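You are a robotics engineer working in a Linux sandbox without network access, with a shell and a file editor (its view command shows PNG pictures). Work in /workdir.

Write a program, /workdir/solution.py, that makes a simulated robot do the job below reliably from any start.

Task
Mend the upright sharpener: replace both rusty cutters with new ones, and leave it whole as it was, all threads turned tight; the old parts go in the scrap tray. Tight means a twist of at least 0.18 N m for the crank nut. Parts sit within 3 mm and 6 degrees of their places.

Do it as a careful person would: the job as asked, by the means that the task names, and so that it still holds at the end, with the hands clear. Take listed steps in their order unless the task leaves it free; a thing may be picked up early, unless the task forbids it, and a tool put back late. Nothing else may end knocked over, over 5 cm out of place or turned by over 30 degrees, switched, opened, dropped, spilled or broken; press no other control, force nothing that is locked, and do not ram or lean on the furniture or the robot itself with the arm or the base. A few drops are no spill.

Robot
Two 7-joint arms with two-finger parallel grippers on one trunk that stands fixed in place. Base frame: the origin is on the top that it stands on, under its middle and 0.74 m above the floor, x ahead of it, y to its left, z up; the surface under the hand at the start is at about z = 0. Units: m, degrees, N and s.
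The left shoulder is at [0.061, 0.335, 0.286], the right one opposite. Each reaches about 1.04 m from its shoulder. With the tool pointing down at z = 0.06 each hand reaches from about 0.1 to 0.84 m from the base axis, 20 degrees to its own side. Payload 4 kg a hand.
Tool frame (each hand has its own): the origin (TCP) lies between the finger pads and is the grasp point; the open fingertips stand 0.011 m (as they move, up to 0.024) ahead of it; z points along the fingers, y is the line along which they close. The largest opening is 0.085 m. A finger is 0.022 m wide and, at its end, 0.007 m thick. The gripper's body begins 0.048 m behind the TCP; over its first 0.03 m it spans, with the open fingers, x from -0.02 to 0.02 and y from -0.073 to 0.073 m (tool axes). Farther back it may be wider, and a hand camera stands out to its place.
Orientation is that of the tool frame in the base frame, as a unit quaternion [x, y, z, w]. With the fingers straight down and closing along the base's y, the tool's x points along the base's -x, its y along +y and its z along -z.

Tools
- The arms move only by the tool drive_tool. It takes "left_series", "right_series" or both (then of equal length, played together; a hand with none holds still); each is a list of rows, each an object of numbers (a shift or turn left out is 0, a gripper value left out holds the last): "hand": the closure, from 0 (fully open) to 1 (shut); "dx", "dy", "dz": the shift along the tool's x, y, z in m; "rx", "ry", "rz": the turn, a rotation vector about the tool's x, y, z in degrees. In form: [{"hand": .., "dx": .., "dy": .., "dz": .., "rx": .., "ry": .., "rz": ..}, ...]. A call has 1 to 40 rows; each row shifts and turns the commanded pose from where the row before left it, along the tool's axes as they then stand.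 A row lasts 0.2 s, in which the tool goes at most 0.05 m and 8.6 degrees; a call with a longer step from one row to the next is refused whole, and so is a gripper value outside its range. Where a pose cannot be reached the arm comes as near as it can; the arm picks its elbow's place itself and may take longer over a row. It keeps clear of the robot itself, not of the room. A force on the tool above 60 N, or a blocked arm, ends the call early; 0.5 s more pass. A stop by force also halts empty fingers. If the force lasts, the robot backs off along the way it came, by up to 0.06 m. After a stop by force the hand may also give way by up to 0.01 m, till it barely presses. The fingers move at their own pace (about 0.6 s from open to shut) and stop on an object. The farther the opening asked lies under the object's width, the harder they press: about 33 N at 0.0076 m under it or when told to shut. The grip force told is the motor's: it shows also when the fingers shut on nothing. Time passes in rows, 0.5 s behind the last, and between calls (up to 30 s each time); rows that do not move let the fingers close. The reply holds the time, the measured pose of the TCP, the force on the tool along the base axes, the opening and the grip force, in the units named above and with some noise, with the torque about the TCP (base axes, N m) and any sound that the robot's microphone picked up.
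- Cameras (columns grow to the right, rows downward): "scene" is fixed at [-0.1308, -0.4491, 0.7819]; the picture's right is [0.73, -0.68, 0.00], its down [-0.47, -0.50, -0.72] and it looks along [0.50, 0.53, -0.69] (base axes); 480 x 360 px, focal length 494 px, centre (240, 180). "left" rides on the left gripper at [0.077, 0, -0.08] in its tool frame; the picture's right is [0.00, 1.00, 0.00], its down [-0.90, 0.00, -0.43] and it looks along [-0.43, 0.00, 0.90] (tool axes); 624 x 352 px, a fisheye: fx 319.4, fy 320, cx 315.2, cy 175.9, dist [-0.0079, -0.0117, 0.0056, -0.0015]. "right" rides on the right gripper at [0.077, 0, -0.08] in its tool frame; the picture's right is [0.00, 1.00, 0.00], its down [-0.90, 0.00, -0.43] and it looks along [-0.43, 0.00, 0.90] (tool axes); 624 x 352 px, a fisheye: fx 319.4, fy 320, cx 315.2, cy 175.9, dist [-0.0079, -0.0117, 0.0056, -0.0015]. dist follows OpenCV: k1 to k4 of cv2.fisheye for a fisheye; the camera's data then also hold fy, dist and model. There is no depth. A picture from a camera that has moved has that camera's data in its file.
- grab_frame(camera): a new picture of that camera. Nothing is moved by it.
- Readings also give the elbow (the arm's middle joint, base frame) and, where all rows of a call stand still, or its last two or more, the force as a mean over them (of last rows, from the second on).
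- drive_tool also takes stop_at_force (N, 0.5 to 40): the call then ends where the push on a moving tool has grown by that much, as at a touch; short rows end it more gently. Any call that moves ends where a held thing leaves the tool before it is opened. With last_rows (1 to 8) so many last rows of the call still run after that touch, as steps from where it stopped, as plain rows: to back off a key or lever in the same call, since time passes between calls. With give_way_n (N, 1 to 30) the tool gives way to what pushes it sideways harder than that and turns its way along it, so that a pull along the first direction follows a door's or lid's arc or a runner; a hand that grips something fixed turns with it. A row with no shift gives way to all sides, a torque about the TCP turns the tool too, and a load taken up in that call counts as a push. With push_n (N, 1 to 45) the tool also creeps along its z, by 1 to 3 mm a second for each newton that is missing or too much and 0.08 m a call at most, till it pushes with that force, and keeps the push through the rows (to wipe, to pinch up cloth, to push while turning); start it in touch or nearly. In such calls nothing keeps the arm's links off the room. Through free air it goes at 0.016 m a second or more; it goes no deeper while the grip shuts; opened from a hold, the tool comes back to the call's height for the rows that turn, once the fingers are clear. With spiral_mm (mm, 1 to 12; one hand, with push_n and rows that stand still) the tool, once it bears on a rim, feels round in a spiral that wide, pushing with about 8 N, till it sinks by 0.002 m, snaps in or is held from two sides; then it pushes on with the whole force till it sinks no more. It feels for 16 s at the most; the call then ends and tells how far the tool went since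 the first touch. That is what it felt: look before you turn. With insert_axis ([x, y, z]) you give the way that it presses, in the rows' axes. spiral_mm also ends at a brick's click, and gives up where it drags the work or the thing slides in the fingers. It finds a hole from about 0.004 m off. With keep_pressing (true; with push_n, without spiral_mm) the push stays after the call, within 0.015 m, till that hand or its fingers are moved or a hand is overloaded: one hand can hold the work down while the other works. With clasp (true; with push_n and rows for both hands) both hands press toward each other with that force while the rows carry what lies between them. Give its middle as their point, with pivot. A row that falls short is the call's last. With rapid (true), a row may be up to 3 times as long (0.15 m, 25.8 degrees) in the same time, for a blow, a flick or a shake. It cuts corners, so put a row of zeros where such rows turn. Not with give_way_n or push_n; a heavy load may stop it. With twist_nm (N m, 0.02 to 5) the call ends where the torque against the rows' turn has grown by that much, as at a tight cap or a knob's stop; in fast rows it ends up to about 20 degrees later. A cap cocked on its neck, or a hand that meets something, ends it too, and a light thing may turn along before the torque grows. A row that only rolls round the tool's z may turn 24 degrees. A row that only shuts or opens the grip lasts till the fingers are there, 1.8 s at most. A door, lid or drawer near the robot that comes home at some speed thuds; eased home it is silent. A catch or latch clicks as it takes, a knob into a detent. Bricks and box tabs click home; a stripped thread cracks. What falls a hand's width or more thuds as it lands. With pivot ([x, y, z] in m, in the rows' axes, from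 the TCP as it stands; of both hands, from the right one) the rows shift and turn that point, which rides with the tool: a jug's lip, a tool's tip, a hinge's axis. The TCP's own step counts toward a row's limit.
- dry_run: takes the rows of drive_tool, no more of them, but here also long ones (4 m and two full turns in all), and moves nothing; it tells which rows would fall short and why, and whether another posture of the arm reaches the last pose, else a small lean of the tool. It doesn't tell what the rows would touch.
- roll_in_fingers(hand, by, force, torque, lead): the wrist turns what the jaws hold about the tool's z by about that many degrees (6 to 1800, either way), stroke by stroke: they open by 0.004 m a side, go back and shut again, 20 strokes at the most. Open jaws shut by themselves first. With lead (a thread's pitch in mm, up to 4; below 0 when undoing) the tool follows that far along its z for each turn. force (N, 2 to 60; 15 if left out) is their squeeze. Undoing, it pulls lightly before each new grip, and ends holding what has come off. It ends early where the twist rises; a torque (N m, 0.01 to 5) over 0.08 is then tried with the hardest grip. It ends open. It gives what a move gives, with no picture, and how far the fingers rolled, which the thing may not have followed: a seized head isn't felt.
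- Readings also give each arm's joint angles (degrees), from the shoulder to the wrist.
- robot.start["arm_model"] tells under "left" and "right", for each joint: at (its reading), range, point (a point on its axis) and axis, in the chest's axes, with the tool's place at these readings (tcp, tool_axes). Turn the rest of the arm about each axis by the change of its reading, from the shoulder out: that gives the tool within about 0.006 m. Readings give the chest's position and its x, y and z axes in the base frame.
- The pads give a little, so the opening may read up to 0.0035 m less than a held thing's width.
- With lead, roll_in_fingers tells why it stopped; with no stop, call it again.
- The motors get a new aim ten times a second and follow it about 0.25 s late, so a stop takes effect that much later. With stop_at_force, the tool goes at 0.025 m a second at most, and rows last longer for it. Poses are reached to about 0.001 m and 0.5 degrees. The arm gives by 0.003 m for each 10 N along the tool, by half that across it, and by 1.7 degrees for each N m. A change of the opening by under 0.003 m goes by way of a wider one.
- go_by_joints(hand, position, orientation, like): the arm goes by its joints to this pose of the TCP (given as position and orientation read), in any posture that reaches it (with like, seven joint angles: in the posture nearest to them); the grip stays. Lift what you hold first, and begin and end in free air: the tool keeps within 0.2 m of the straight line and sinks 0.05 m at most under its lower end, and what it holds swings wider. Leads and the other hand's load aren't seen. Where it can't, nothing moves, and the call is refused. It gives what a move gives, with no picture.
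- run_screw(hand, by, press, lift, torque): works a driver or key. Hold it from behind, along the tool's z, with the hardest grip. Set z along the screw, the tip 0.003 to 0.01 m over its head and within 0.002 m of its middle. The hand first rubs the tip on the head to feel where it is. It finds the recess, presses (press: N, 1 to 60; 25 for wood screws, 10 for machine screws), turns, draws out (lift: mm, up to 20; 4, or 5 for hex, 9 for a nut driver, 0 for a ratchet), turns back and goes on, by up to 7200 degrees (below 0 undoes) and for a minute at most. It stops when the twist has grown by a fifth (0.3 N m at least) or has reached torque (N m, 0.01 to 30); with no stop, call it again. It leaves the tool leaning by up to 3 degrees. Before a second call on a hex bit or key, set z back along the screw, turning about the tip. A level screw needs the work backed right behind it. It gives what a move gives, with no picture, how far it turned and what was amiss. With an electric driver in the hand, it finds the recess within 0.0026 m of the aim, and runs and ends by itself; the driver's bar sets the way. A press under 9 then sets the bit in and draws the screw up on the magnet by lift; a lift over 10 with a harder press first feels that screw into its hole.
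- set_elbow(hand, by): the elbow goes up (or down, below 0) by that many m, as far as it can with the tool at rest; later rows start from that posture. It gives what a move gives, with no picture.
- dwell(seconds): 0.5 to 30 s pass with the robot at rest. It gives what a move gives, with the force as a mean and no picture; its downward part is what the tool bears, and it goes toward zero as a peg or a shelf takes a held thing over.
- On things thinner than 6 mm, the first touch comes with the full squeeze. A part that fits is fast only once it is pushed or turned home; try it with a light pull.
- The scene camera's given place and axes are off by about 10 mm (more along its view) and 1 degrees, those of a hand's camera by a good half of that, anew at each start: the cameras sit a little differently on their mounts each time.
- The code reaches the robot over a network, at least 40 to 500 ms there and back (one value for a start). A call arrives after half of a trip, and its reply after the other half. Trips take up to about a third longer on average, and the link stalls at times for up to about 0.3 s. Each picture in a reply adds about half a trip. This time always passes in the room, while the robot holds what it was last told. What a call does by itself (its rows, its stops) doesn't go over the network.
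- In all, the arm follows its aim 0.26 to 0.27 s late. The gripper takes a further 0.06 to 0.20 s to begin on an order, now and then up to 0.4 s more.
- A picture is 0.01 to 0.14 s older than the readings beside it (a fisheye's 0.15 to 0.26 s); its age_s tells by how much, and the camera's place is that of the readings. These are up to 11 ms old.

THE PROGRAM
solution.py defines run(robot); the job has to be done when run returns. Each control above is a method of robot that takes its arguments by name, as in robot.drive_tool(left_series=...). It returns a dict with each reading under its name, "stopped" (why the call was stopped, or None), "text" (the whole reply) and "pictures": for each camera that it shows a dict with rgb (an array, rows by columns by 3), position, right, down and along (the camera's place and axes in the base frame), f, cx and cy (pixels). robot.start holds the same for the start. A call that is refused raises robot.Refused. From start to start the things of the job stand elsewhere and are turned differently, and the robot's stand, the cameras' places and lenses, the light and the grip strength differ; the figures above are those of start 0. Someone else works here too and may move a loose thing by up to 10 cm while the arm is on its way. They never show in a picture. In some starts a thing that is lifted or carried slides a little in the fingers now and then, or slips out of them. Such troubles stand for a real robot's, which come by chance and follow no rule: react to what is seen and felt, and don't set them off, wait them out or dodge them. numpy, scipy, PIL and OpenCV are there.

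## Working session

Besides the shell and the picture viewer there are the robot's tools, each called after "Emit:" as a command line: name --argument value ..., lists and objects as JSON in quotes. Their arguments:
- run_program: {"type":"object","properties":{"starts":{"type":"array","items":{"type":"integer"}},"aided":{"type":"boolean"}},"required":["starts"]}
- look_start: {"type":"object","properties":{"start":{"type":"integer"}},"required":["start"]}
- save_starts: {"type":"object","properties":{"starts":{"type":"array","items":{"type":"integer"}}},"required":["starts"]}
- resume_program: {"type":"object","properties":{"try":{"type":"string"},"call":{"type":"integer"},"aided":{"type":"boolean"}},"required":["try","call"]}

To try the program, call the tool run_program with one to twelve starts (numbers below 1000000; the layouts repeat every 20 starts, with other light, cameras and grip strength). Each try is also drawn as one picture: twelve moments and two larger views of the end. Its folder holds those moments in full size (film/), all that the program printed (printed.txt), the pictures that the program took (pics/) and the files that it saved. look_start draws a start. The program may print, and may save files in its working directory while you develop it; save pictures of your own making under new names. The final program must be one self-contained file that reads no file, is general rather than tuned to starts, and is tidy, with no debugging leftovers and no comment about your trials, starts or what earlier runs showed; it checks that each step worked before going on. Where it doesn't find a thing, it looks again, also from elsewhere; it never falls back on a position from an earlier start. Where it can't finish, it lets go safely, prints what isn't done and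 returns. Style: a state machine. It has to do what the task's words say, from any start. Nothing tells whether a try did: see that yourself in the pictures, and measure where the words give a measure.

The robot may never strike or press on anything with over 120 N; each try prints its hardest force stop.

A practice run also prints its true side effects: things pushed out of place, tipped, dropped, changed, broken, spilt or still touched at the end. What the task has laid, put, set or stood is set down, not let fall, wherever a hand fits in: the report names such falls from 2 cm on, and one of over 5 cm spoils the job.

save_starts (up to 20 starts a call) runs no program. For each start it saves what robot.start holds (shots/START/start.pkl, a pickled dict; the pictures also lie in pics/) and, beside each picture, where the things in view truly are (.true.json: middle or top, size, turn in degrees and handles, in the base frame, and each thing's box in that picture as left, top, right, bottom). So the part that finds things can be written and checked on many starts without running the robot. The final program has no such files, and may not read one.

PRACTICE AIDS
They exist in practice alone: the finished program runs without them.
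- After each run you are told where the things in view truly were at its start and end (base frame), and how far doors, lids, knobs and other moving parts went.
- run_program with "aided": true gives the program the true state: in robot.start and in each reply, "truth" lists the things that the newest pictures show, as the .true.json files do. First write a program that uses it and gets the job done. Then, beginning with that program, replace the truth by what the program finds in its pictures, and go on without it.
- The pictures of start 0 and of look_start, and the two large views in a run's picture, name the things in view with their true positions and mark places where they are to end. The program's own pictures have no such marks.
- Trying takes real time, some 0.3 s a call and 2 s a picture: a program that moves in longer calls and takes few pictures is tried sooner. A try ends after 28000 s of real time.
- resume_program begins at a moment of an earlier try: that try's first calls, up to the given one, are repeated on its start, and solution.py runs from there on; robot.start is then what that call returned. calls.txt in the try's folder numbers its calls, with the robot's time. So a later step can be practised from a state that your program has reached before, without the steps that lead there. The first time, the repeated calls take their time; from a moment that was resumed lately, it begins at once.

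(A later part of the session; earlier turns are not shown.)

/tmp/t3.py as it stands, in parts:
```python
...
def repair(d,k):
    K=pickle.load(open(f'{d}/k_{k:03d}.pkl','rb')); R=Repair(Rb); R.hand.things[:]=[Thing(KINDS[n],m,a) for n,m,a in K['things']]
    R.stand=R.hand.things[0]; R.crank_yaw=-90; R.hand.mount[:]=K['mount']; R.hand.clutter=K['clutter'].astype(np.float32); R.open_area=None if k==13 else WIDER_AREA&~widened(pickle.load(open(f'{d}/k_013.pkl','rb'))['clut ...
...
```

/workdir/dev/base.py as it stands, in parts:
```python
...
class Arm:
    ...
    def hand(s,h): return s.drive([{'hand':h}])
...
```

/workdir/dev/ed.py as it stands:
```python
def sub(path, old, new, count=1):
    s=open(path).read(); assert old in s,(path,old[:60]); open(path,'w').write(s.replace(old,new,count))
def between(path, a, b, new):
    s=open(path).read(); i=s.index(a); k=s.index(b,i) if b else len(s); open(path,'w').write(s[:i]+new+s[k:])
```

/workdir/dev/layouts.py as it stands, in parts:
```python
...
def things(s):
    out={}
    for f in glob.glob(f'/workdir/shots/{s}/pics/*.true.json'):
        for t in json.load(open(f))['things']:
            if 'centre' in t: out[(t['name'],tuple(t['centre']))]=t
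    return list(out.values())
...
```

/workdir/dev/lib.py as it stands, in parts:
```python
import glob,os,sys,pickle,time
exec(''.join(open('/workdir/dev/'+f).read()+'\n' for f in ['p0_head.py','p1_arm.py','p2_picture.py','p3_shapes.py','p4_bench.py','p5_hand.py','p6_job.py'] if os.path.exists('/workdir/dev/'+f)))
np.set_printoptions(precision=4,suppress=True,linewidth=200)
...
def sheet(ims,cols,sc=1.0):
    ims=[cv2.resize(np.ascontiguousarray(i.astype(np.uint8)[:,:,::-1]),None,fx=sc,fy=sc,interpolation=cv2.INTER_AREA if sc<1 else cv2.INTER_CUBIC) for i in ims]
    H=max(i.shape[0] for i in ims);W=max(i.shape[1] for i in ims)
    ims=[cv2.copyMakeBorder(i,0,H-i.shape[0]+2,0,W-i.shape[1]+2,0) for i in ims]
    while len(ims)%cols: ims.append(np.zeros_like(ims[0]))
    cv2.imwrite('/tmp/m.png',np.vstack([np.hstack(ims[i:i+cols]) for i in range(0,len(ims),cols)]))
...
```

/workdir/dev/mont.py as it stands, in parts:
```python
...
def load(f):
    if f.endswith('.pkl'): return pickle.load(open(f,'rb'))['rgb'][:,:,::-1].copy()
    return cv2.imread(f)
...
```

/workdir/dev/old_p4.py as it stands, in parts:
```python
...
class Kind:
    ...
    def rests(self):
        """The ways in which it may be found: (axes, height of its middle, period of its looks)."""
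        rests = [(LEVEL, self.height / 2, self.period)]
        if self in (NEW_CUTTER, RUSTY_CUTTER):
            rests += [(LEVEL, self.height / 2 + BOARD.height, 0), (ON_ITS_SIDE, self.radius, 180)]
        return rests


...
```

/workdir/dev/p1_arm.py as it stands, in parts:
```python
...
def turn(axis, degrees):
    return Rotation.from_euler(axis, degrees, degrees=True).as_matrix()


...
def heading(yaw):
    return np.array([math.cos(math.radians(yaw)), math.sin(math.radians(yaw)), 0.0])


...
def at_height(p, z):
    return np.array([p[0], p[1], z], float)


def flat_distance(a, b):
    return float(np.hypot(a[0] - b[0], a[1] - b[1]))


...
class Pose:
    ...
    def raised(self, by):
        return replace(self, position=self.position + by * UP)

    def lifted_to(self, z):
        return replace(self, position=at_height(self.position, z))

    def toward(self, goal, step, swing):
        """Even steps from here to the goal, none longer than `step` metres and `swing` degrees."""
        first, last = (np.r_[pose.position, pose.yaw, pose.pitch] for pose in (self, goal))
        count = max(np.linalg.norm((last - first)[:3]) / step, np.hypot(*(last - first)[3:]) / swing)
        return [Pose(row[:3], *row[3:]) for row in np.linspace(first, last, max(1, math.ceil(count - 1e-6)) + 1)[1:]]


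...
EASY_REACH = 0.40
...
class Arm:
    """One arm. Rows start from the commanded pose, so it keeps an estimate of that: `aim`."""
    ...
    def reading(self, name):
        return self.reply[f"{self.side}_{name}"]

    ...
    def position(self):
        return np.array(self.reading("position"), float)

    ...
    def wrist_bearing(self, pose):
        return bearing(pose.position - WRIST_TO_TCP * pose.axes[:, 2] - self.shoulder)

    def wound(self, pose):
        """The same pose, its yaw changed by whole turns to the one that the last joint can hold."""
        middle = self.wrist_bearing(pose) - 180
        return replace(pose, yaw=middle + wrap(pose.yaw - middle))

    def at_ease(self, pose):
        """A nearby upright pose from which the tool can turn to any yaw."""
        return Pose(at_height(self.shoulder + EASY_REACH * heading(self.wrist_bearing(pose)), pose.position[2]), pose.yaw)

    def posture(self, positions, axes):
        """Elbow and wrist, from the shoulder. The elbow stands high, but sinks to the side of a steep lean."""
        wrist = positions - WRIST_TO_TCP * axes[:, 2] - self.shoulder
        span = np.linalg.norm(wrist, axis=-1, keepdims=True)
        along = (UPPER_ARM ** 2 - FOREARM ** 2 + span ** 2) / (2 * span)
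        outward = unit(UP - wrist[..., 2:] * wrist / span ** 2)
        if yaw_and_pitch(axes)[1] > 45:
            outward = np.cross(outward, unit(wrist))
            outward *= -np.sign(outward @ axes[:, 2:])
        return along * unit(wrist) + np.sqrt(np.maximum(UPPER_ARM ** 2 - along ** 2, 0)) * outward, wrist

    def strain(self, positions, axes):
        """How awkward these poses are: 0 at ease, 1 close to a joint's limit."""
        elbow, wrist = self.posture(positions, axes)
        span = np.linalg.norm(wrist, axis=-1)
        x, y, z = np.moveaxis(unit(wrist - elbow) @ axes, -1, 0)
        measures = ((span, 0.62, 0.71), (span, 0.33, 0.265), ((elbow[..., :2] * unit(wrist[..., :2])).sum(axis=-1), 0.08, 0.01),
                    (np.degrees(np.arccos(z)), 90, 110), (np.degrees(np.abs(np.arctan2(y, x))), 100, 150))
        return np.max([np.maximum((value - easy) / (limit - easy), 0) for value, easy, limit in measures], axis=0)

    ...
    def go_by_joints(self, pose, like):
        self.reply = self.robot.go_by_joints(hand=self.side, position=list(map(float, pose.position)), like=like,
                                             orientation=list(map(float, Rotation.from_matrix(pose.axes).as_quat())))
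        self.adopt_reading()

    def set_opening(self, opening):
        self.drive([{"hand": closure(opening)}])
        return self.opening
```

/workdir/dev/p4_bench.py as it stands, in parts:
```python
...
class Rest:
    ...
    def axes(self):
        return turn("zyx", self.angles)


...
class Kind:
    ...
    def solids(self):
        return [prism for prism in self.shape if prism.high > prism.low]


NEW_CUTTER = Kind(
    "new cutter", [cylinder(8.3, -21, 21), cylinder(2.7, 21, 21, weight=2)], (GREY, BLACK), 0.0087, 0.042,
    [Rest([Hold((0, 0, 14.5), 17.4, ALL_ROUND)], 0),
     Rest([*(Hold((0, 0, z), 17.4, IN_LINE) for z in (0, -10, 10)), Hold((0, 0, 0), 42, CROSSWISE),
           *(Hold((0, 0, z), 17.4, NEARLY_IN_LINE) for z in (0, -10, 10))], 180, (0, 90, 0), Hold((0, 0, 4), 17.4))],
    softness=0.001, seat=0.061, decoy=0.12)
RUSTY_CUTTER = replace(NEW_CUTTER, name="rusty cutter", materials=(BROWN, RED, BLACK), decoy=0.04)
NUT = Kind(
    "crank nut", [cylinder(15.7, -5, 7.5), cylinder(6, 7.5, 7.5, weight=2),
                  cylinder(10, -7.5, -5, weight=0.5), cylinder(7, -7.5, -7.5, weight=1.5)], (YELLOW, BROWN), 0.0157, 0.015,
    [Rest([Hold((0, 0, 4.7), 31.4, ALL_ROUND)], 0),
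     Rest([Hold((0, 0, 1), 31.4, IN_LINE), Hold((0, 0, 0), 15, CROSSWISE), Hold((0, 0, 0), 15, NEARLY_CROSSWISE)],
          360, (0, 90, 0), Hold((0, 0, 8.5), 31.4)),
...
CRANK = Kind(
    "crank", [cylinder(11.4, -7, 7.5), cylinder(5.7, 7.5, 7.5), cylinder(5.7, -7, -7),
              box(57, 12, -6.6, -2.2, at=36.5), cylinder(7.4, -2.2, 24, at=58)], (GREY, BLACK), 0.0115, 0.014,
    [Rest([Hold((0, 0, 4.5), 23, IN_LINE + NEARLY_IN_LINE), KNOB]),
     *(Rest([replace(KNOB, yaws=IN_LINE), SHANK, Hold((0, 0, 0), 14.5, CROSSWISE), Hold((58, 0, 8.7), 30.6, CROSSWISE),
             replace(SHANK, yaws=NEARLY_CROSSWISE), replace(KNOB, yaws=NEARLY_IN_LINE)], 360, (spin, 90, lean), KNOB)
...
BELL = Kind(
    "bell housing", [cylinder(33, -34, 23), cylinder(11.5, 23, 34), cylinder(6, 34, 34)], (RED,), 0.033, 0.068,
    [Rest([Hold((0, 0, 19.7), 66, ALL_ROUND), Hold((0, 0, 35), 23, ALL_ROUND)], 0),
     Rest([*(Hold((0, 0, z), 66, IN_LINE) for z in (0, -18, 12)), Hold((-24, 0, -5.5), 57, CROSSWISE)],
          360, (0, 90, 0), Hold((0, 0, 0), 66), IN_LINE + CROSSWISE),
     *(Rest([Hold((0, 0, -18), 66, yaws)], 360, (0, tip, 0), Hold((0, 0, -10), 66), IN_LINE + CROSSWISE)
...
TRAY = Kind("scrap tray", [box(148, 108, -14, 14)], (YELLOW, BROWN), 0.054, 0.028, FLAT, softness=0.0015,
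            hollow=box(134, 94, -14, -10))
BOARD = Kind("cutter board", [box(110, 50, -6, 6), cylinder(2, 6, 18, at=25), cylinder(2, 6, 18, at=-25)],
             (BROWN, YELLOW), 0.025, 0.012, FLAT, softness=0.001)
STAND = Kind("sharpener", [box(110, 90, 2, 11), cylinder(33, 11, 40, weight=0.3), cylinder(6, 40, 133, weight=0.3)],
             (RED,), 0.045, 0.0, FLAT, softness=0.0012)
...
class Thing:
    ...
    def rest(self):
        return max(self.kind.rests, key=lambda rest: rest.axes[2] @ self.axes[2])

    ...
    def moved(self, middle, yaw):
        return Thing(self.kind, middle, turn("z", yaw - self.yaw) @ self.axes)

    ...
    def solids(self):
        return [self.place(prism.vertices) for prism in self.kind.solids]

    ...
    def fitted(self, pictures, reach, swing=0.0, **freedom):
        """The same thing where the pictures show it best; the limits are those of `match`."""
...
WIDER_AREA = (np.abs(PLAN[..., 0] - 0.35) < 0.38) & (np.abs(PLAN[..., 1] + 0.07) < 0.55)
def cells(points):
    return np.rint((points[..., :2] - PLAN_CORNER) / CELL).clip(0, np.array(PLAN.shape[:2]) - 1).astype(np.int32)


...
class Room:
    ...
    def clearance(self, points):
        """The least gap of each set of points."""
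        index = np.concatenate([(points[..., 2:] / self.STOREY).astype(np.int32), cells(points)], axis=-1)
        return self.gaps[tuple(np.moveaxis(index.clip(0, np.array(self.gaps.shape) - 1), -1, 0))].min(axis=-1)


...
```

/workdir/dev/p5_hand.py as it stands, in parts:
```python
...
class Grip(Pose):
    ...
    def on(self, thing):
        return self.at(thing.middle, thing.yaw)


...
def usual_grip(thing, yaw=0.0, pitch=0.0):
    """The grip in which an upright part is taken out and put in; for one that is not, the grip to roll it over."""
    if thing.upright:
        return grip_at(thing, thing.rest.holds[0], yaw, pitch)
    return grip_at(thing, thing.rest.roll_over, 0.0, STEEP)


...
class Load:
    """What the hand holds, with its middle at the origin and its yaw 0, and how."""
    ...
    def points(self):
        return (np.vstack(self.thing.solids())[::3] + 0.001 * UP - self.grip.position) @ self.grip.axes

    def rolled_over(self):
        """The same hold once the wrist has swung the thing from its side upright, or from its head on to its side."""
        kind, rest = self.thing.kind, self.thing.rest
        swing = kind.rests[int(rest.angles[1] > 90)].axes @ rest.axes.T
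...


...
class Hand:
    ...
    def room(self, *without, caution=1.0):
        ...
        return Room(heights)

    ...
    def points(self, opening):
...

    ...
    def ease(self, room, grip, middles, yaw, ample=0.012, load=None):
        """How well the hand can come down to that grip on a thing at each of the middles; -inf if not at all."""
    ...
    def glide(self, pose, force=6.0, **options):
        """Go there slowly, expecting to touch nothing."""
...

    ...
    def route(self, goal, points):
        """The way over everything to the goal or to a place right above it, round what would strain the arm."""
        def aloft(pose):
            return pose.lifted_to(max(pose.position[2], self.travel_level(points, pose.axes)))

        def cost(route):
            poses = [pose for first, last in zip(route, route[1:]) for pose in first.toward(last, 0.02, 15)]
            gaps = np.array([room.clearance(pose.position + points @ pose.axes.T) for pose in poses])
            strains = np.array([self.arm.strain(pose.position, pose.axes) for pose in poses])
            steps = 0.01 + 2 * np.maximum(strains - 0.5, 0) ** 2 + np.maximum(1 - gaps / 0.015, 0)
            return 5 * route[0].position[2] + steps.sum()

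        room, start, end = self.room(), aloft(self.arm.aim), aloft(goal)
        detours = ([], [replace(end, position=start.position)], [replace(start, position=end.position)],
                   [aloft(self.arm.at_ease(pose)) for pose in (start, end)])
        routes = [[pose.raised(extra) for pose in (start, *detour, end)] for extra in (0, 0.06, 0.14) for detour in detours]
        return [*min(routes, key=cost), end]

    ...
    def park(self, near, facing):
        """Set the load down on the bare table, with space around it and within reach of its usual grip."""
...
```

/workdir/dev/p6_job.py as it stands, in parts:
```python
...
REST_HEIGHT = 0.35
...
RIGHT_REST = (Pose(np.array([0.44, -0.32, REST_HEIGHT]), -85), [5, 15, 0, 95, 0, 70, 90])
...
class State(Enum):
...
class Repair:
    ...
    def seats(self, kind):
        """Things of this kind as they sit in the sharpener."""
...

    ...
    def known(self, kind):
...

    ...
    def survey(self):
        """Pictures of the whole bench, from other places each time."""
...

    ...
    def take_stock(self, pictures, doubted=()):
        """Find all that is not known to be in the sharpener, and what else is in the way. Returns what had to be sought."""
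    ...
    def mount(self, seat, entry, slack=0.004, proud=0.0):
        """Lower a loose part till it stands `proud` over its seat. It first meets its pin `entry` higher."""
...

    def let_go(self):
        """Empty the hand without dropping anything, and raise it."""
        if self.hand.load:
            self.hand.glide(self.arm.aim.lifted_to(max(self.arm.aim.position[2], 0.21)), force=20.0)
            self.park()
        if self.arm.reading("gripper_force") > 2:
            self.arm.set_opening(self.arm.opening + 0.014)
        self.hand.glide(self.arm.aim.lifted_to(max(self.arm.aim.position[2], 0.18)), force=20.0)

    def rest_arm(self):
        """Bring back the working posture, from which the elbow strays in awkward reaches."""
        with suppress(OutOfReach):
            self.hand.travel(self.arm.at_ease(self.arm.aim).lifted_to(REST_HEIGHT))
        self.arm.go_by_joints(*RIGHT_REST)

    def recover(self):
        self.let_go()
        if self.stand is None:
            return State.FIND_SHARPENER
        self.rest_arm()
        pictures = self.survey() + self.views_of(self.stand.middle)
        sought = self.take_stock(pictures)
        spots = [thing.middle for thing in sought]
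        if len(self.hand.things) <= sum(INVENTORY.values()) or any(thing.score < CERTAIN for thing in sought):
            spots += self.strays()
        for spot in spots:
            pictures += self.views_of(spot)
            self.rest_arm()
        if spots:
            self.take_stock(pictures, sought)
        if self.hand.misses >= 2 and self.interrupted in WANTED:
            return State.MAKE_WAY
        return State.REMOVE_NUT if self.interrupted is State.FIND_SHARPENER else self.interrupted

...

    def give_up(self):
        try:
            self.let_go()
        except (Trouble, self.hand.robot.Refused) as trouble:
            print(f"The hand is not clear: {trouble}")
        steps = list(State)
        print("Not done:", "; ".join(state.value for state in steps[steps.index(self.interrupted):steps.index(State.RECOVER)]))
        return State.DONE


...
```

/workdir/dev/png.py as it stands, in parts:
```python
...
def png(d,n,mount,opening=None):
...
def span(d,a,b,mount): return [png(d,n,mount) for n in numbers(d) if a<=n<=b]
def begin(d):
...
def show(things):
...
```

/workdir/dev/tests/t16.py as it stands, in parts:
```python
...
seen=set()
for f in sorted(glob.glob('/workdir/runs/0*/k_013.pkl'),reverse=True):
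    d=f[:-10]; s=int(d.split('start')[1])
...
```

```bash
cd /workdir/dev; cat > /tmp/t47.py <<'E'
exec(open('png.py').read())
d='../runs/036_start308'
R=begin(d); m=R.hand.mount
pickle.dump(dict(things=[(t.kind.name,t.middle,t.axes) for t in R.hand.things],mount=m,clutter=R.hand.clutter),open(d+'/k_013.pkl','wb'))
R.hand.things[:]=[t for t in R.hand.things if t.kind in (STAND,TRAY,BOARD)]+R.seats(NEW_CUTTER)+[Thing(RUSTY_CUTTER,np.array(p),np.eye(3)) for p in ((0.246,-0.452,0.025),(0.293,-0.461,0.025))]+[Thing(NUT,np.array([.38,-.038,.0075]),np.eye(3)),Thing(CRANK,np.array([.456,.013,.007]),turn('z',-89))]
show(R.take_stock(span(d,340,378,m)))
bell,=R.known(BELL); P=[png(d,n,m,.083) for n in (403,407,410)]
c=[Thing(BELL,np.array([.18,-.15,Thing(BELL,np.zeros(3),r.axes).depth]),turn('z',y)@r.axes).fitted(P,.025,10) for r in BELL.rests for y in (-90,90)]; show(c)
b=max(c,key=lambda t:t.score); bell.middle,bell.axes=b.middle,b.axes
pickle.dump(dict(things=[(t.kind.name,t.middle,t.axes) for t in R.hand.things],mount=m,clutter=R.hand.clutter),open(d+'/k_900.pkl','wb'))
sheet([(255*(png(d,n,m).rgb/255)**.7) for n in (356,382,388,391,403,410)],3,.65)
E
python3 /tmp/t47.py; cat > /tmp/t48.py <<'E'
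exec(open('png.py').read())
d='../runs/036_start308'; R=repair(d,900); bell,=R.known(BELL); H=R.hand
g=usual_grip(bell); p=g.on(bell); print('steep',p,H.ease(H.room(bell),g,bell.middle,bell.yaw))
H.things.remove(bell); H.load=Load(bell.moved(np.zeros(3),0),g).rolled_over(); print(H.load.grip)
def sd(site):
    R.arm.aim=R.arm.wound(p.raised(.02)); show([site]); goal=R.arm.wound(H.load.grip.on(site))
    for q in H.route(goal,H.points(.066)): print('  ',q,R.arm.strain(q.position,q.axes))
    H.snags.append(site.middle)
H.set_down=sd
for _ in range(3): R.park()
E
python3 /tmp/t48.py
```

```text
   bell housing  [0.0594 0.0672 0.0355] y140 r2 0.38
   bell housing  [ 0.1777 -0.151   0.034 ] y-90 r0 0.19
   bell housing  [ 0.1782 -0.1502  0.034 ] y90 r0 0.19
   bell housing  [ 0.1868 -0.1515  0.033 ] y-90 r1 0.23
   bell housing  [ 0.1875 -0.1406  0.033 ] y87 r1 0.18
   bell housing  [ 0.1803 -0.137   0.0355] y-102 r2 0.25
   bell housing  [ 0.1802 -0.1431  0.0355] y103 r2 0.21
   bell housing  [ 0.1802 -0.145   0.034 ] y-100 r3 0.65
   bell housing  [ 0.1802 -0.145   0.034 ] y85 r3 0.66
steep Pose(position=array([ 0.1807, -0.1391,  0.0482]), yaw=84.99999999999999, pitch=55.0) [-inf]
Grip(position=array([-0.0142, -0.    ,  0.0059]), yaw=0.0, pitch=-35.00000000000001, width=0.066)
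   bell housing  [ 0.132 -0.516  0.033] y30 r1 1.00
   Pose(position=array([ 0.1807, -0.1391,  0.1982]), yaw=-275.0, pitch=55.0) 0.83165774988193
   Pose(position=array([ 0.1197, -0.5231,  0.1879]), yaw=-275.0, pitch=55.0) 3.0272013255573604
   Pose(position=array([ 0.1197, -0.5231,  0.1879]), yaw=-330.0, pitch=-35.00000000000001) 0.0
   Pose(position=array([ 0.1197, -0.5231,  0.1879]), yaw=-330.0, pitch=-35.00000000000001) 0.0
   bell housing  [ 0.192 -0.036  0.033] y-60 r1 1.00
   Pose(position=array([ 0.1807, -0.1391,  0.1982]), yaw=-275.0, pitch=55.0) 0.83165774988193
   Pose(position=array([ 0.1849, -0.0237,  0.1879]), yaw=-59.999999999999986, pitch=-35.00000000000001) 0.0
   Pose(position=array([ 0.1849, -0.0237,  0.1879]), yaw=-59.999999999999986, pitch=-35.00000000000001) 0.0
   bell housing  [ 0.156 -0.48   0.033] y45 r1 1.00
   Pose(position=array([ 0.1807, -0.1391,  0.1982]), yaw=-275.0, pitch=55.0) 0.83165774988193
   Pose(position=array([ 0.146 , -0.49  ,  0.1879]), yaw=-275.0, pitch=55.0) 2.492101869055895
   Pose(position=array([ 0.146 , -0.49  ,  0.1879]), yaw=-315.0, pitch=-35.00000000000001) 0.08521190319636256
   Pose(position=array([ 0.146 , -0.49  ,  0.1879]), yaw=-315.0, pitch=-35.00000000000001) 0.08521190319636256
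```

View /tmp/m.png

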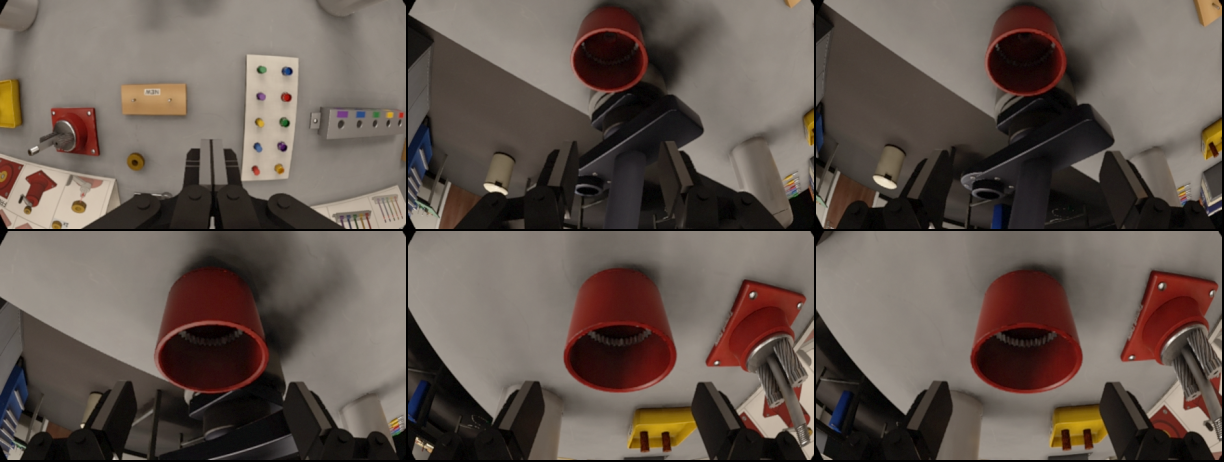

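```bash
cd /workdir/dev; python3 -c "
import pickle; print(pickle.load(open('/workdir/shots/0/start.pkl','rb'))['arm_model']['right'])" | cut -c1-900; cat > fuzz.py <<'E'
exec(open('/workdir/dev/png.py').read())
D=sorted(glob.glob('/workdir/runs/033_*')+glob.glob('/workdir/runs/034_*'))
OUT=[]
def case(seed):
    rng=np.random.default_rng(seed); d=D[seed%len(D)]; R=repair(d,13); H=R.hand; A=R.arm
    H.things[:]=[t for t in H.things if t.kind in (STAND,TRAY,BOARD)]
    kind=[BELL,CRANK,NUT,NEW_CUTTER][rng.integers(4)]; rest=kind.rests[rng.integers(1,len(kind.rests))]; room=H.room()
    while True:
        t=Thing(kind,np.zeros(3),turn('z',rng.uniform(0,360))@rest.axes); t.middle=at_height(R.stand.middle+rng.normal(size=3)*(.12,.2,0),t.depth)
        if room.clearance(np.vstack(t.solids())*(1,1,0))>0.004 and WIDER_AREA[tuple(cells(t.middle))] and t.middle[0]>0.03: break
    H.things.append(t); A.aim=A.wound(RIGHT_REST[0]); log=[]; S=dict(op=0.04)
    type(A).position=property(lambda s:s.aim.position); type(A).opening=property(lambda s:S['op']); type(A).force=property(lambda s:np.zeros(3))
    def so(o): S['op']=o; return o
    A.set_opening=so; H.squeeze=lambda g,n:so(g.width); H.check_load=lambda:None; H.look=lambda:None; H.refit=lambda *a:0; H.sink=lambda *a:0
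    globals()['slant']=lambda c,p,e:-e
    def move(*W,opening=None,**k):
        A.aim=W[-1]; S['op']=opening or S['op']
    A.move=move
    def touch(p,*a): A.aim=A.wound(p); return 0
    H.touch=touch; route=H.route
    def rt(goal,pts):
        r=route(goal,pts); P=[p for a,b in zip(r,r[1:]) for p in a.toward(b,.02,10)]; room=H.room()
        s=max(A.strain(p.position,p.axes) for p in P); g=min(room.clearance(p.position+pts@p.axes.T) for p in P); n=min(flat_distance(p.position,A.shoulder) for p in P)
        OUT.append(dict(d=d,things=[(t.kind.name,t.middle,t.axes) for t in H.things],aim=(A.aim.position,A.aim.yaw,A.aim.pitch),goal=(goal.position,goal.yaw,goal.pitch),pts=pts))
        b=A.wrist_bearing(goal)
        log.append('[s%.1f g%.0f n%.2f b%.0f]'%(s,1000*g,n,b) if s>1.25 or g<0.002 or n<.13 or abs(b)>100 else '.'); return r
    H.route=rt; head='%d %s %s r%d %s'%(seed,d[-3:],kind.name,kind.rests.index(rest),np.round(t.middle[:2],2))
    try: R.mount(R.seats(kind)[0],0.03); end='ok'
    except Trouble as e: end=str(e)
    print(head,''.join(log),end,flush=True)
for seed in range(*map(int,sys.argv[1:4])): case(seed)
pickle.dump(OUT,open('/tmp/routes%s.pkl'%sys.argv[1],'wb'))
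E
time (timeout 400 python3 fuzz.py 0 70 2 > /tmp/o0.txt 2>&1 & timeout 400 python3 fuzz.py 1 70 2 > /tmp/o1.txt 2>&1; wait); sort -n /tmp/o0.txt /tmp/o1.txt | grep -vE "\] \.+ ok"; cat /tmp/o0.txt /tmp/o1.txt | wc -l
```

```text
{'at': [-49.33, 21.06, -87.7, 90.03, 21.06, 89.06, 141.41], 'range': [[-175.0, 175.0], [-126.0, 126.0], [-175.0, 175.0], [2.0, 145.0], [-175.0, 175.0], [-117.0, 117.0], [-175.0, 175.0]], 'point': [[0.06, -0.33, -0.1283], [0.0559, -0.3335, 0.0], [0.1003, -0.395, 0.1964], [0.1459, -0.4476, 0.395], [0.3053, -0.3131, 0.3942], [0.388, -0.247, 0.3926], [0.3882, -0.2468, 0.2252]], 'axis': [[0.0, 0.0, 1.0], [0.7585, 0.6517, 0.0], [-0.2341, 0.2725, -0.9332], [-0.5772, 0.7334, 0.359], [-0.7822, -0.6229, 0.0148], [-0.6229, 0.7823, -0.0003], [-0.0015, -0.0008, 1.0]], 'slides': [False, False, False, False, False, False, False], 'tcp': [0.3884, -0.2466, 0.0831], 'tool_axes': [[-1.0, 0.001, -0.0015], [0.001, 1.0, 0.0008], [0.0015, 0.0008, -1.0]]}
                                                         ~~~~~~^^^^^^
                                                         ~~~~~~^^^^^^
                                                ~~~~^^^^^^
                                                ~~~~^^^^^^
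                                       ^^^^^
                                       ^^^^^
    for seed in range(*map(int,sys.argv[1:4])): case(seed)
    for seed in range(*map(int,sys.argv[1:4])): case(seed)
    rng=np.random.default_rng(seed); d=D[seed%len(D)]; R=repair(d,13); H=R.hand; A=R.arm
    rng=np.random.default_rng(seed); d=D[seed%len(D)]; R=repair(d,13); H=R.hand; A=R.arm
    type(A).position=property(lambda s:s.aim.position); type(A).opening=property(lambda s:S['op']); type(A).force=property(lambda s:np.zeros(3))
    type(A).position=property(lambda s:s.aim.position); type(A).opening=property(lambda s:S['op']); type(A).force=property(lambda s:np.zeros(3))
  File "/workdir/dev/fuzz.py", line 12, in <lambda>
  File "/workdir/dev/fuzz.py", line 12, in <lambda>
  File "/workdir/dev/fuzz.py", line 31, in <module>
  File "/workdir/dev/fuzz.py", line 31, in <module>
  File "/workdir/dev/fuzz.py", line 5, in case
  File "/workdir/dev/fuzz.py", line 5, in case
  File "<string>", line 1026, in __init__
  File "<string>", line 1026, in __init__
  File "<string>", line 116, in __init__
  File "<string>", line 116, in __init__
  File "<string>", line 1309, in __init__
  File "<string>", line 1309, in __init__
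  File "<string>", line 138, in adopt_reading
  File "<string>", line 138, in adopt_reading
  File "<string>", line 6, in repair
  File "<string>", line 6, in repair
AttributeError: 'Arm' object has no attribute 'aim'
AttributeError: 'Arm' object has no attribute 'aim'
Traceback (most recent call last):
Traceback (most recent call last):
34
real	0m29.033s
user	0m33.628s
sys	0m7.897s
```

```bash
cd /workdir/dev; python3 - <<'E'
exec(open('ed.py').read())
between('p1_arm.py','    def at_ease(','    def posture(','''    def easy_arc(self, start, end):
        """Upright poses from which the tool can turn to any yaw, round the shoulder from near the start to near the end."""
        first, last = ((self.wrist_bearing(pose), pose.position[2], pose.yaw) for pose in (start, end))
        return [Pose(at_height(self.shoulder + EASY_REACH * heading(around), z), yaw)
                for around, z, yaw in np.linspace(first, last, 2 + int(abs(last[0] - first[0]) / 45))]

''')
sub('p1_arm.py','''(np.degrees(np.abs(np.arctan2(y, x))), 100, 150))''','''(np.degrees(np.abs(np.arctan2(y, x))), 100, 150),
                    (np.degrees(np.abs(np.arctan2(wrist[..., 1], wrist[..., 0]))), 80, 125),
                    (np.linalg.norm((positions - self.shoulder)[..., :2], axis=-1), 0.17, 0.125))''')
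sub('p1_arm.py','''0 at ease, 1 close to a joint's limit."""''','''0 at ease, 1 close to a joint's limit or to the arm itself."""''')
sub('p5_hand.py','[aloft(self.arm.at_ease(pose)) for pose in (start, end)])','[aloft(pose) for pose in self.arm.easy_arc(start, end)])')
between('p6_job.py','    def let_go(','        pictures = self.survey() + self.views_of','''    def let_go(self):
        """Empty the hand without dropping anything, and take it away."""
        if self.hand.load:
            self.rest_arm()
            self.park()
        if self.arm.reading("gripper_force") > 2:
            self.arm.set_opening(self.arm.opening + 0.014)
        self.rest_arm()

    def rest_arm(self):
        """Rise clear and bring back the working posture, from which the elbow strays in awkward reaches."""
        with suppress(OutOfReach):
            self.hand.glide(self.arm.aim.lifted_to(max(self.arm.aim.position[2], 0.21)), force=20.0)
        at_ease = self.arm.easy_arc(self.arm.aim, self.arm.aim)[0].lifted_to(REST_HEIGHT)
        for way in (self.hand.travel, self.hand.glide):     # a cramped arm may only get straight out
            with suppress(OutOfReach):
                way(at_ease)
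                break
        self.arm.go_by_joints(*RIGHT_REST)

    def recover(self):
        self.let_go()
        if self.stand is None:
            return State.FIND_SHARPENER
''')
between('p6_job.py','    def give_up(','        steps = list(State)','''    def give_up(self):
        for _ in range(3):
            with suppress(Trouble, self.hand.robot.Refused):
                self.let_go()
                break
        else:
            print("The hand is not clear.")
''')
sub('fuzz.py','OUT=[]','OUT=[]; Arm.aim=RIGHT_REST[0]')
E
grep -n at_ease p?_*.py; python3 /tmp/t48.py;  time (timeout 500 python3 fuzz.py 0 70 2 > /tmp/o0.txt 2>&1 & timeout 500 python3 fuzz.py 1 70 2 > /tmp/o1.txt 2>&1; wait); sort -n /tmp/o0.txt /tmp/o1.txt | grep -vE "\] \.+ ok"; cat /tmp/o0.txt /tmp/o1.txt | wc -l
```

```text
p6_job.py:488:        at_ease = self.arm.easy_arc(self.arm.aim, self.arm.aim)[0].lifted_to(REST_HEIGHT)
p6_job.py:491:                way(at_ease)
steep Pose(position=array([ 0.1807, -0.1391,  0.0482]), yaw=84.99999999999999, pitch=55.0) [-inf]
Grip(position=array([-0.0142, -0.    ,  0.0059]), yaw=0.0, pitch=-35.00000000000001, width=0.066)
   bell housing  [ 0.132 -0.516  0.033] y30 r1 1.00
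   Pose(position=array([ 0.1807, -0.1391,  0.3382]), yaw=-275.0, pitch=55.0) 1.2636921705873974
   Pose(position=array([0.1807, 0.0466, 0.3424]), yaw=np.float64(-275.0), pitch=0.0) 1.3369119160458103
   Pose(position=array([ 0.4128, -0.1526,  0.3424]), yaw=np.float64(-288.75), pitch=0.0) 0.712809502382064
   Pose(position=array([ 0.4364, -0.4575,  0.3424]), yaw=np.float64(-302.5), pitch=0.0) 0.08870708871831766
   Pose(position=array([ 0.2376, -0.69  ,  0.3424]), yaw=np.float64(-316.25), pitch=0.0) 0.0
   Pose(position=array([-0.0673, -0.714 ,  0.3424]), yaw=np.float64(-330.0), pitch=0.0) 0.6216641540101955
   Pose(position=array([ 0.1197, -0.5231,  0.3279]), yaw=-330.0, pitch=-35.00000000000001) 1.0753553405480367
   Pose(position=array([ 0.1197, -0.5231,  0.1879]), yaw=-330.0, pitch=-35.00000000000001) 0.6216641540101955
   bell housing  [ 0.192 -0.036  0.033] y-60 r1 1.00
   Pose(position=array([ 0.1807, -0.1391,  0.1982]), yaw=-275.0, pitch=55.0) 0.83165774988193
   Pose(position=array([ 0.1849, -0.0237,  0.1879]), yaw=-59.999999999999986, pitch=-35.00000000000001) 0.11290276196556022
   Pose(position=array([ 0.1849, -0.0237,  0.1879]), yaw=-59.999999999999986, pitch=-35.00000000000001) 0.11290276196556022
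   bell housing  [ 0.156 -0.48   0.033] y45 r1 1.00
   Pose(position=array([ 0.1807, -0.1391,  0.3382]), yaw=-275.0, pitch=55.0) 1.2636921705873974
   Pose(position=array([0.1807, 0.0466, 0.3424]), yaw=np.float64(-275.0), pitch=0.0) 1.3369119160458103
   Pose(position=array([ 0.404 , -0.1361,  0.3424]), yaw=np.float64(-285.0), pitch=0.0) 0.6914969529677836
   Pose(position=array([ 0.4463, -0.4214,  0.3424]), yaw=np.float64(-295.0), pitch=0.0) 0.04608198988975744
   Pose(position=array([ 0.2857, -0.661 ,  0.3424]), yaw=np.float64(-305.0), pitch=0.0) 0.0
   Pose(position=array([ 0.0057, -0.7303,  0.3424]), yaw=np.float64(-315.0), pitch=0.0) 0.38305326251810734
   Pose(position=array([ 0.146 , -0.49  ,  0.3279]), yaw=-315.0, pitch=-35.00000000000001) 1.1933525152159075
   Pose(position=array([ 0.146 , -0.49  ,  0.1879]), yaw=-315.0, pitch=-35.00000000000001) 0.38305326251810734
4 214 crank nut r2 [0.26 0.01] ....[s0.5 g14 n0.35 b102]..... ok
5 215 crank nut r2 [0.3  0.06] ....[s0.5 g14 n0.35 b105]..... ok
17 226 crank nut r2 [ 0.27 -0.48] ....[s0.5 g20 n0.27 b105]..... ok
26 214 new cutter r1 [0.47 0.29]  the hand has no way to the new cutter
31 219 crank nut r2 [ 0.4  -0.16] ....[s0.5 g26 n0.44 b103]..... ok
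33 228 new cutter r1 [ 0.2  -0.31] ...[s0.9 g52 n0.24 b-114]... ok
38
real	8m20.037s
user	10m53.591s
sys	1m39.395s
```

```bash
cd /workdir/dev; ls -la; wc -l p*.py; cat build.sh; cmp ../solution.py old/final_2.py && echo same
```

```text
total 316
drwxr-xr-x 4 agent agent  4096 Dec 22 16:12 .
drwxr-xr-x 7 agent agent  4096 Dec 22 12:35 ..
-rw-r--r-- 1 agent agent  4209 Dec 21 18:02 base.py
-rwxr-xr-x 1 agent agent   525 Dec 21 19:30 build.sh
-rw-r--r-- 1 agent agent  2107 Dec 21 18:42 c1.py
-rw-r--r-- 1 agent agent   966 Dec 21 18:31 c2.py
-rw-r--r-- 1 agent agent  1451 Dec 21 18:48 c3.py
-rw-r--r-- 1 agent agent 25339 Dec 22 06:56 cases.pkl
-rw-r--r-- 1 agent agent   993 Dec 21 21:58 drops.py
-rw-r--r-- 1 agent agent  1034 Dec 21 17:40 e1.py
-rw-r--r-- 1 agent agent   758 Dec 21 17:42 e2.py
-rw-r--r-- 1 agent agent   872 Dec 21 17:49 e3.py
-rw-r--r-- 1 agent agent  2053 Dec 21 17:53 e4.py
-rw-r--r-- 1 agent agent  1517 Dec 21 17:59 e5.py
-rw-r--r-- 1 agent agent  1677 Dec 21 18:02 e6.py
-rw-r--r-- 1 agent agent  1998 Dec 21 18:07 e7.py
-rw-r--r-- 1 agent agent  1193 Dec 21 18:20 e8.py
-rw-r--r-- 1 agent agent   279 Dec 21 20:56 ed.py
-rwxr-xr-x 1 agent agent   449 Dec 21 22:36 ev.sh
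-rw-r--r-- 1 agent agent  2337 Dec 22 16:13 fuzz.py
-rw-r--r-- 1 agent agent  4275 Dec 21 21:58 hooks.py
-rw-r--r-- 1 agent agent   226 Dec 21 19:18 hooks0.py
-rw-r--r-- 1 agent agent  1245 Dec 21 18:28 kin.py
-rw-r--r-- 1 agent agent   638 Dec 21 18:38 layouts.py
-rwxr-xr-x 1 agent agent   352 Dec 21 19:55 lg.sh
-rw-r--r-- 1 agent agent  2890 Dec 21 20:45 lib.py
-rw-r--r-- 1 agent agent   909 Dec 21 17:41 mont.py
-rw-r--r-- 1 agent agent  2061 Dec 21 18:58 mounts.pkl
drwxr-xr-x 4 agent agent  4096 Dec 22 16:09 old
-rw-r--r-- 1 agent agent  5143 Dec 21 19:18 old_p1.py
-rw-r--r-- 1 agent agent  5581 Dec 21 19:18 old_p3.py
-rw-r--r-- 1 agent agent  7026 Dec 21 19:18 old_p4.py
-rw-r--r-- 1 agent agent   553 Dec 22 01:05 oor.py
-rw-r--r-- 1 agent agent   613 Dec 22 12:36 p0_head.py
-rw-r--r-- 1 agent agent  9166 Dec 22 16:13 p1_arm.py
-rw-r--r-- 1 agent agent  6984 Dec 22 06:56 p2_picture.py
-rw-r--r-- 1 agent agent  5143 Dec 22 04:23 p3_shapes.py
-rw-r--r-- 1 agent agent 22246 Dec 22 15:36 p4_bench.py
-rw-r--r-- 1 agent agent 16382 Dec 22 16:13 p5_hand.py
-rw-r--r-- 1 agent agent 25956 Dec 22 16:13 p6_job.py
-rw-r--r-- 1 agent agent  1141 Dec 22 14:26 png.py
drwxr-xr-x 2 agent agent  4096 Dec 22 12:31 tests
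-rw-r--r-- 1 agent agent  2048 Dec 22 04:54 tl.py
-rw-r--r-- 1 agent agent   525 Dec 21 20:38 tr.py
-rw-r--r-- 1 agent agent   967 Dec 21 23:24 x1.py
-rw-r--r-- 1 agent agent  1346 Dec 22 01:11 x2.py
-rw-r--r-- 1 agent agent  3757 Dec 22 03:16 x3.py
-rw-r--r-- 1 agent agent  3223 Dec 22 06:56 x4.py
-rw-r--r-- 1 agent agent   868 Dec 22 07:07 x5.py
-rw-r--r-- 1 agent agent  1599 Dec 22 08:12 x6.py
   17 p0_head.py
  216 p1_arm.py
  146 p2_picture.py
  100 p3_shapes.py
  441 p4_bench.py
  343 p5_hand.py
  544 p6_job.py
   17 png.py
 1824 total
#!/bin/bash
# build.sh final | dev "DEV dict"
cd /workdir/dev
python3 - "$@" <<'P'
import sys
parts=['p0_head.py','p1_arm.py','p2_picture.py','p3_shapes.py','p4_bench.py','p5_hand.py','p6_job.py']
s='\n\n\n'.join(open(p).read().strip('\n') for p in parts)+'\n'
if sys.argv[1]!='final': s+='\nDEV=%s\n'%(sys.argv[2] if len(sys.argv)>2 else '{}')+open('hooks.py').read()+(open(sys.argv[3]).read() if len(sys.argv)>3 else '')
open('/workdir/solution.py','w').write(s); compile(s,'s','exec'); print(len(s.split('\n')),'lines')
P
same
```

```bash
cd /workdir/dev; for f in p0_head p1_arm p5* p6_job; do :; done; diff -r old/src_final_2 . 2>/dev/null | grep -v '^Only' | head -200; cat /tmp/t48.py
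```

```text
diff -r old/src_final_2/p1_arm.py ./p1_arm.py
131,133c131,135
<     def at_ease(self, pose):
<         """A nearby upright pose from which the tool can turn to any yaw."""
<         return Pose(at_height(self.shoulder + EASY_REACH * heading(self.wrist_bearing(pose)), pose.position[2]), pose.yaw)
---
>     def easy_arc(self, start, end):
>         """Upright poses from which the tool can turn to any yaw, round the shoulder from near the start to near the end."""
>         first, last = ((self.wrist_bearing(pose), pose.position[2], pose.yaw) for pose in (start, end))
>         return [Pose(at_height(self.shoulder + EASY_REACH * heading(around), z), yaw)
>                 for around, z, yaw in np.linspace(first, last, 2 + int(abs(last[0] - first[0]) / 45))]
147c149
<         """How awkward these poses are: 0 at ease, 1 close to a joint's limit."""
---
>         """How awkward these poses are: 0 at ease, 1 close to a joint's limit or to the arm itself."""
152c154,156
<                     (np.degrees(np.arccos(z)), 90, 110), (np.degrees(np.abs(np.arctan2(y, x))), 100, 150))
---
>                     (np.degrees(np.arccos(z)), 90, 110), (np.degrees(np.abs(np.arctan2(y, x))), 100, 150),
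>                     (np.degrees(np.abs(np.arctan2(wrist[..., 1], wrist[..., 0]))), 80, 125),
>                     (np.linalg.norm((positions - self.shoulder)[..., :2], axis=-1), 0.17, 0.125))
diff -r old/src_final_2/p5_hand.py ./p5_hand.py
239c239
<                    [aloft(self.arm.at_ease(pose)) for pose in (start, end)])
---
>                    [aloft(pose) for pose in self.arm.easy_arc(start, end)])
diff -r old/src_final_2/p6_job.py ./p6_job.py
476c476
<         """Empty the hand without dropping anything, and raise it."""
---
>         """Empty the hand without dropping anything, and take it away."""
478c478
<             self.hand.glide(self.arm.aim.lifted_to(max(self.arm.aim.position[2], 0.21)), force=20.0)
---
>             self.rest_arm()
482c482
<         self.hand.glide(self.arm.aim.lifted_to(max(self.arm.aim.position[2], 0.18)), force=20.0)
---
>         self.rest_arm()
485c485
<         """Bring back the working posture, from which the elbow strays in awkward reaches."""
---
>         """Rise clear and bring back the working posture, from which the elbow strays in awkward reaches."""
487c487,492
<             self.hand.travel(self.arm.at_ease(self.arm.aim).lifted_to(REST_HEIGHT))
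---
>             self.hand.glide(self.arm.aim.lifted_to(max(self.arm.aim.position[2], 0.21)), force=20.0)
>         at_ease = self.arm.easy_arc(self.arm.aim, self.arm.aim)[0].lifted_to(REST_HEIGHT)
>         for way in (self.hand.travel, self.hand.glide):     # a cramped arm may only get straight out
>             with suppress(OutOfReach):
>                 way(at_ease)
>                 break
494d498
<         self.rest_arm()
528,531c532,537
<         try:
<             self.let_go()
<         except (Trouble, self.hand.robot.Refused) as trouble:
<             print(f"The hand is not clear: {trouble}")
---
>         for _ in range(3):
>             with suppress(Trouble, self.hand.robot.Refused):
>                 self.let_go()
>                 break
>         else:
>             print("The hand is not clear.")
exec(open('png.py').read())
d='../runs/036_start308'; R=repair(d,900); bell,=R.known(BELL); H=R.hand
g=usual_grip(bell); p=g.on(bell); print('steep',p,H.ease(H.room(bell),g,bell.middle,bell.yaw))
H.things.remove(bell); H.load=Load(bell.moved(np.zeros(3),0),g).rolled_over(); print(H.load.grip)
def sd(site):
    R.arm.aim=R.arm.wound(p.raised(.02)); show([site]); goal=R.arm.wound(H.load.grip.on(site))
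    for q in H.route(goal,H.points(.066)): print('  ',q,R.arm.strain(q.position,q.axes))
    H.snags.append(site.middle)
H.set_down=sd
for _ in range(3): R.park()
```

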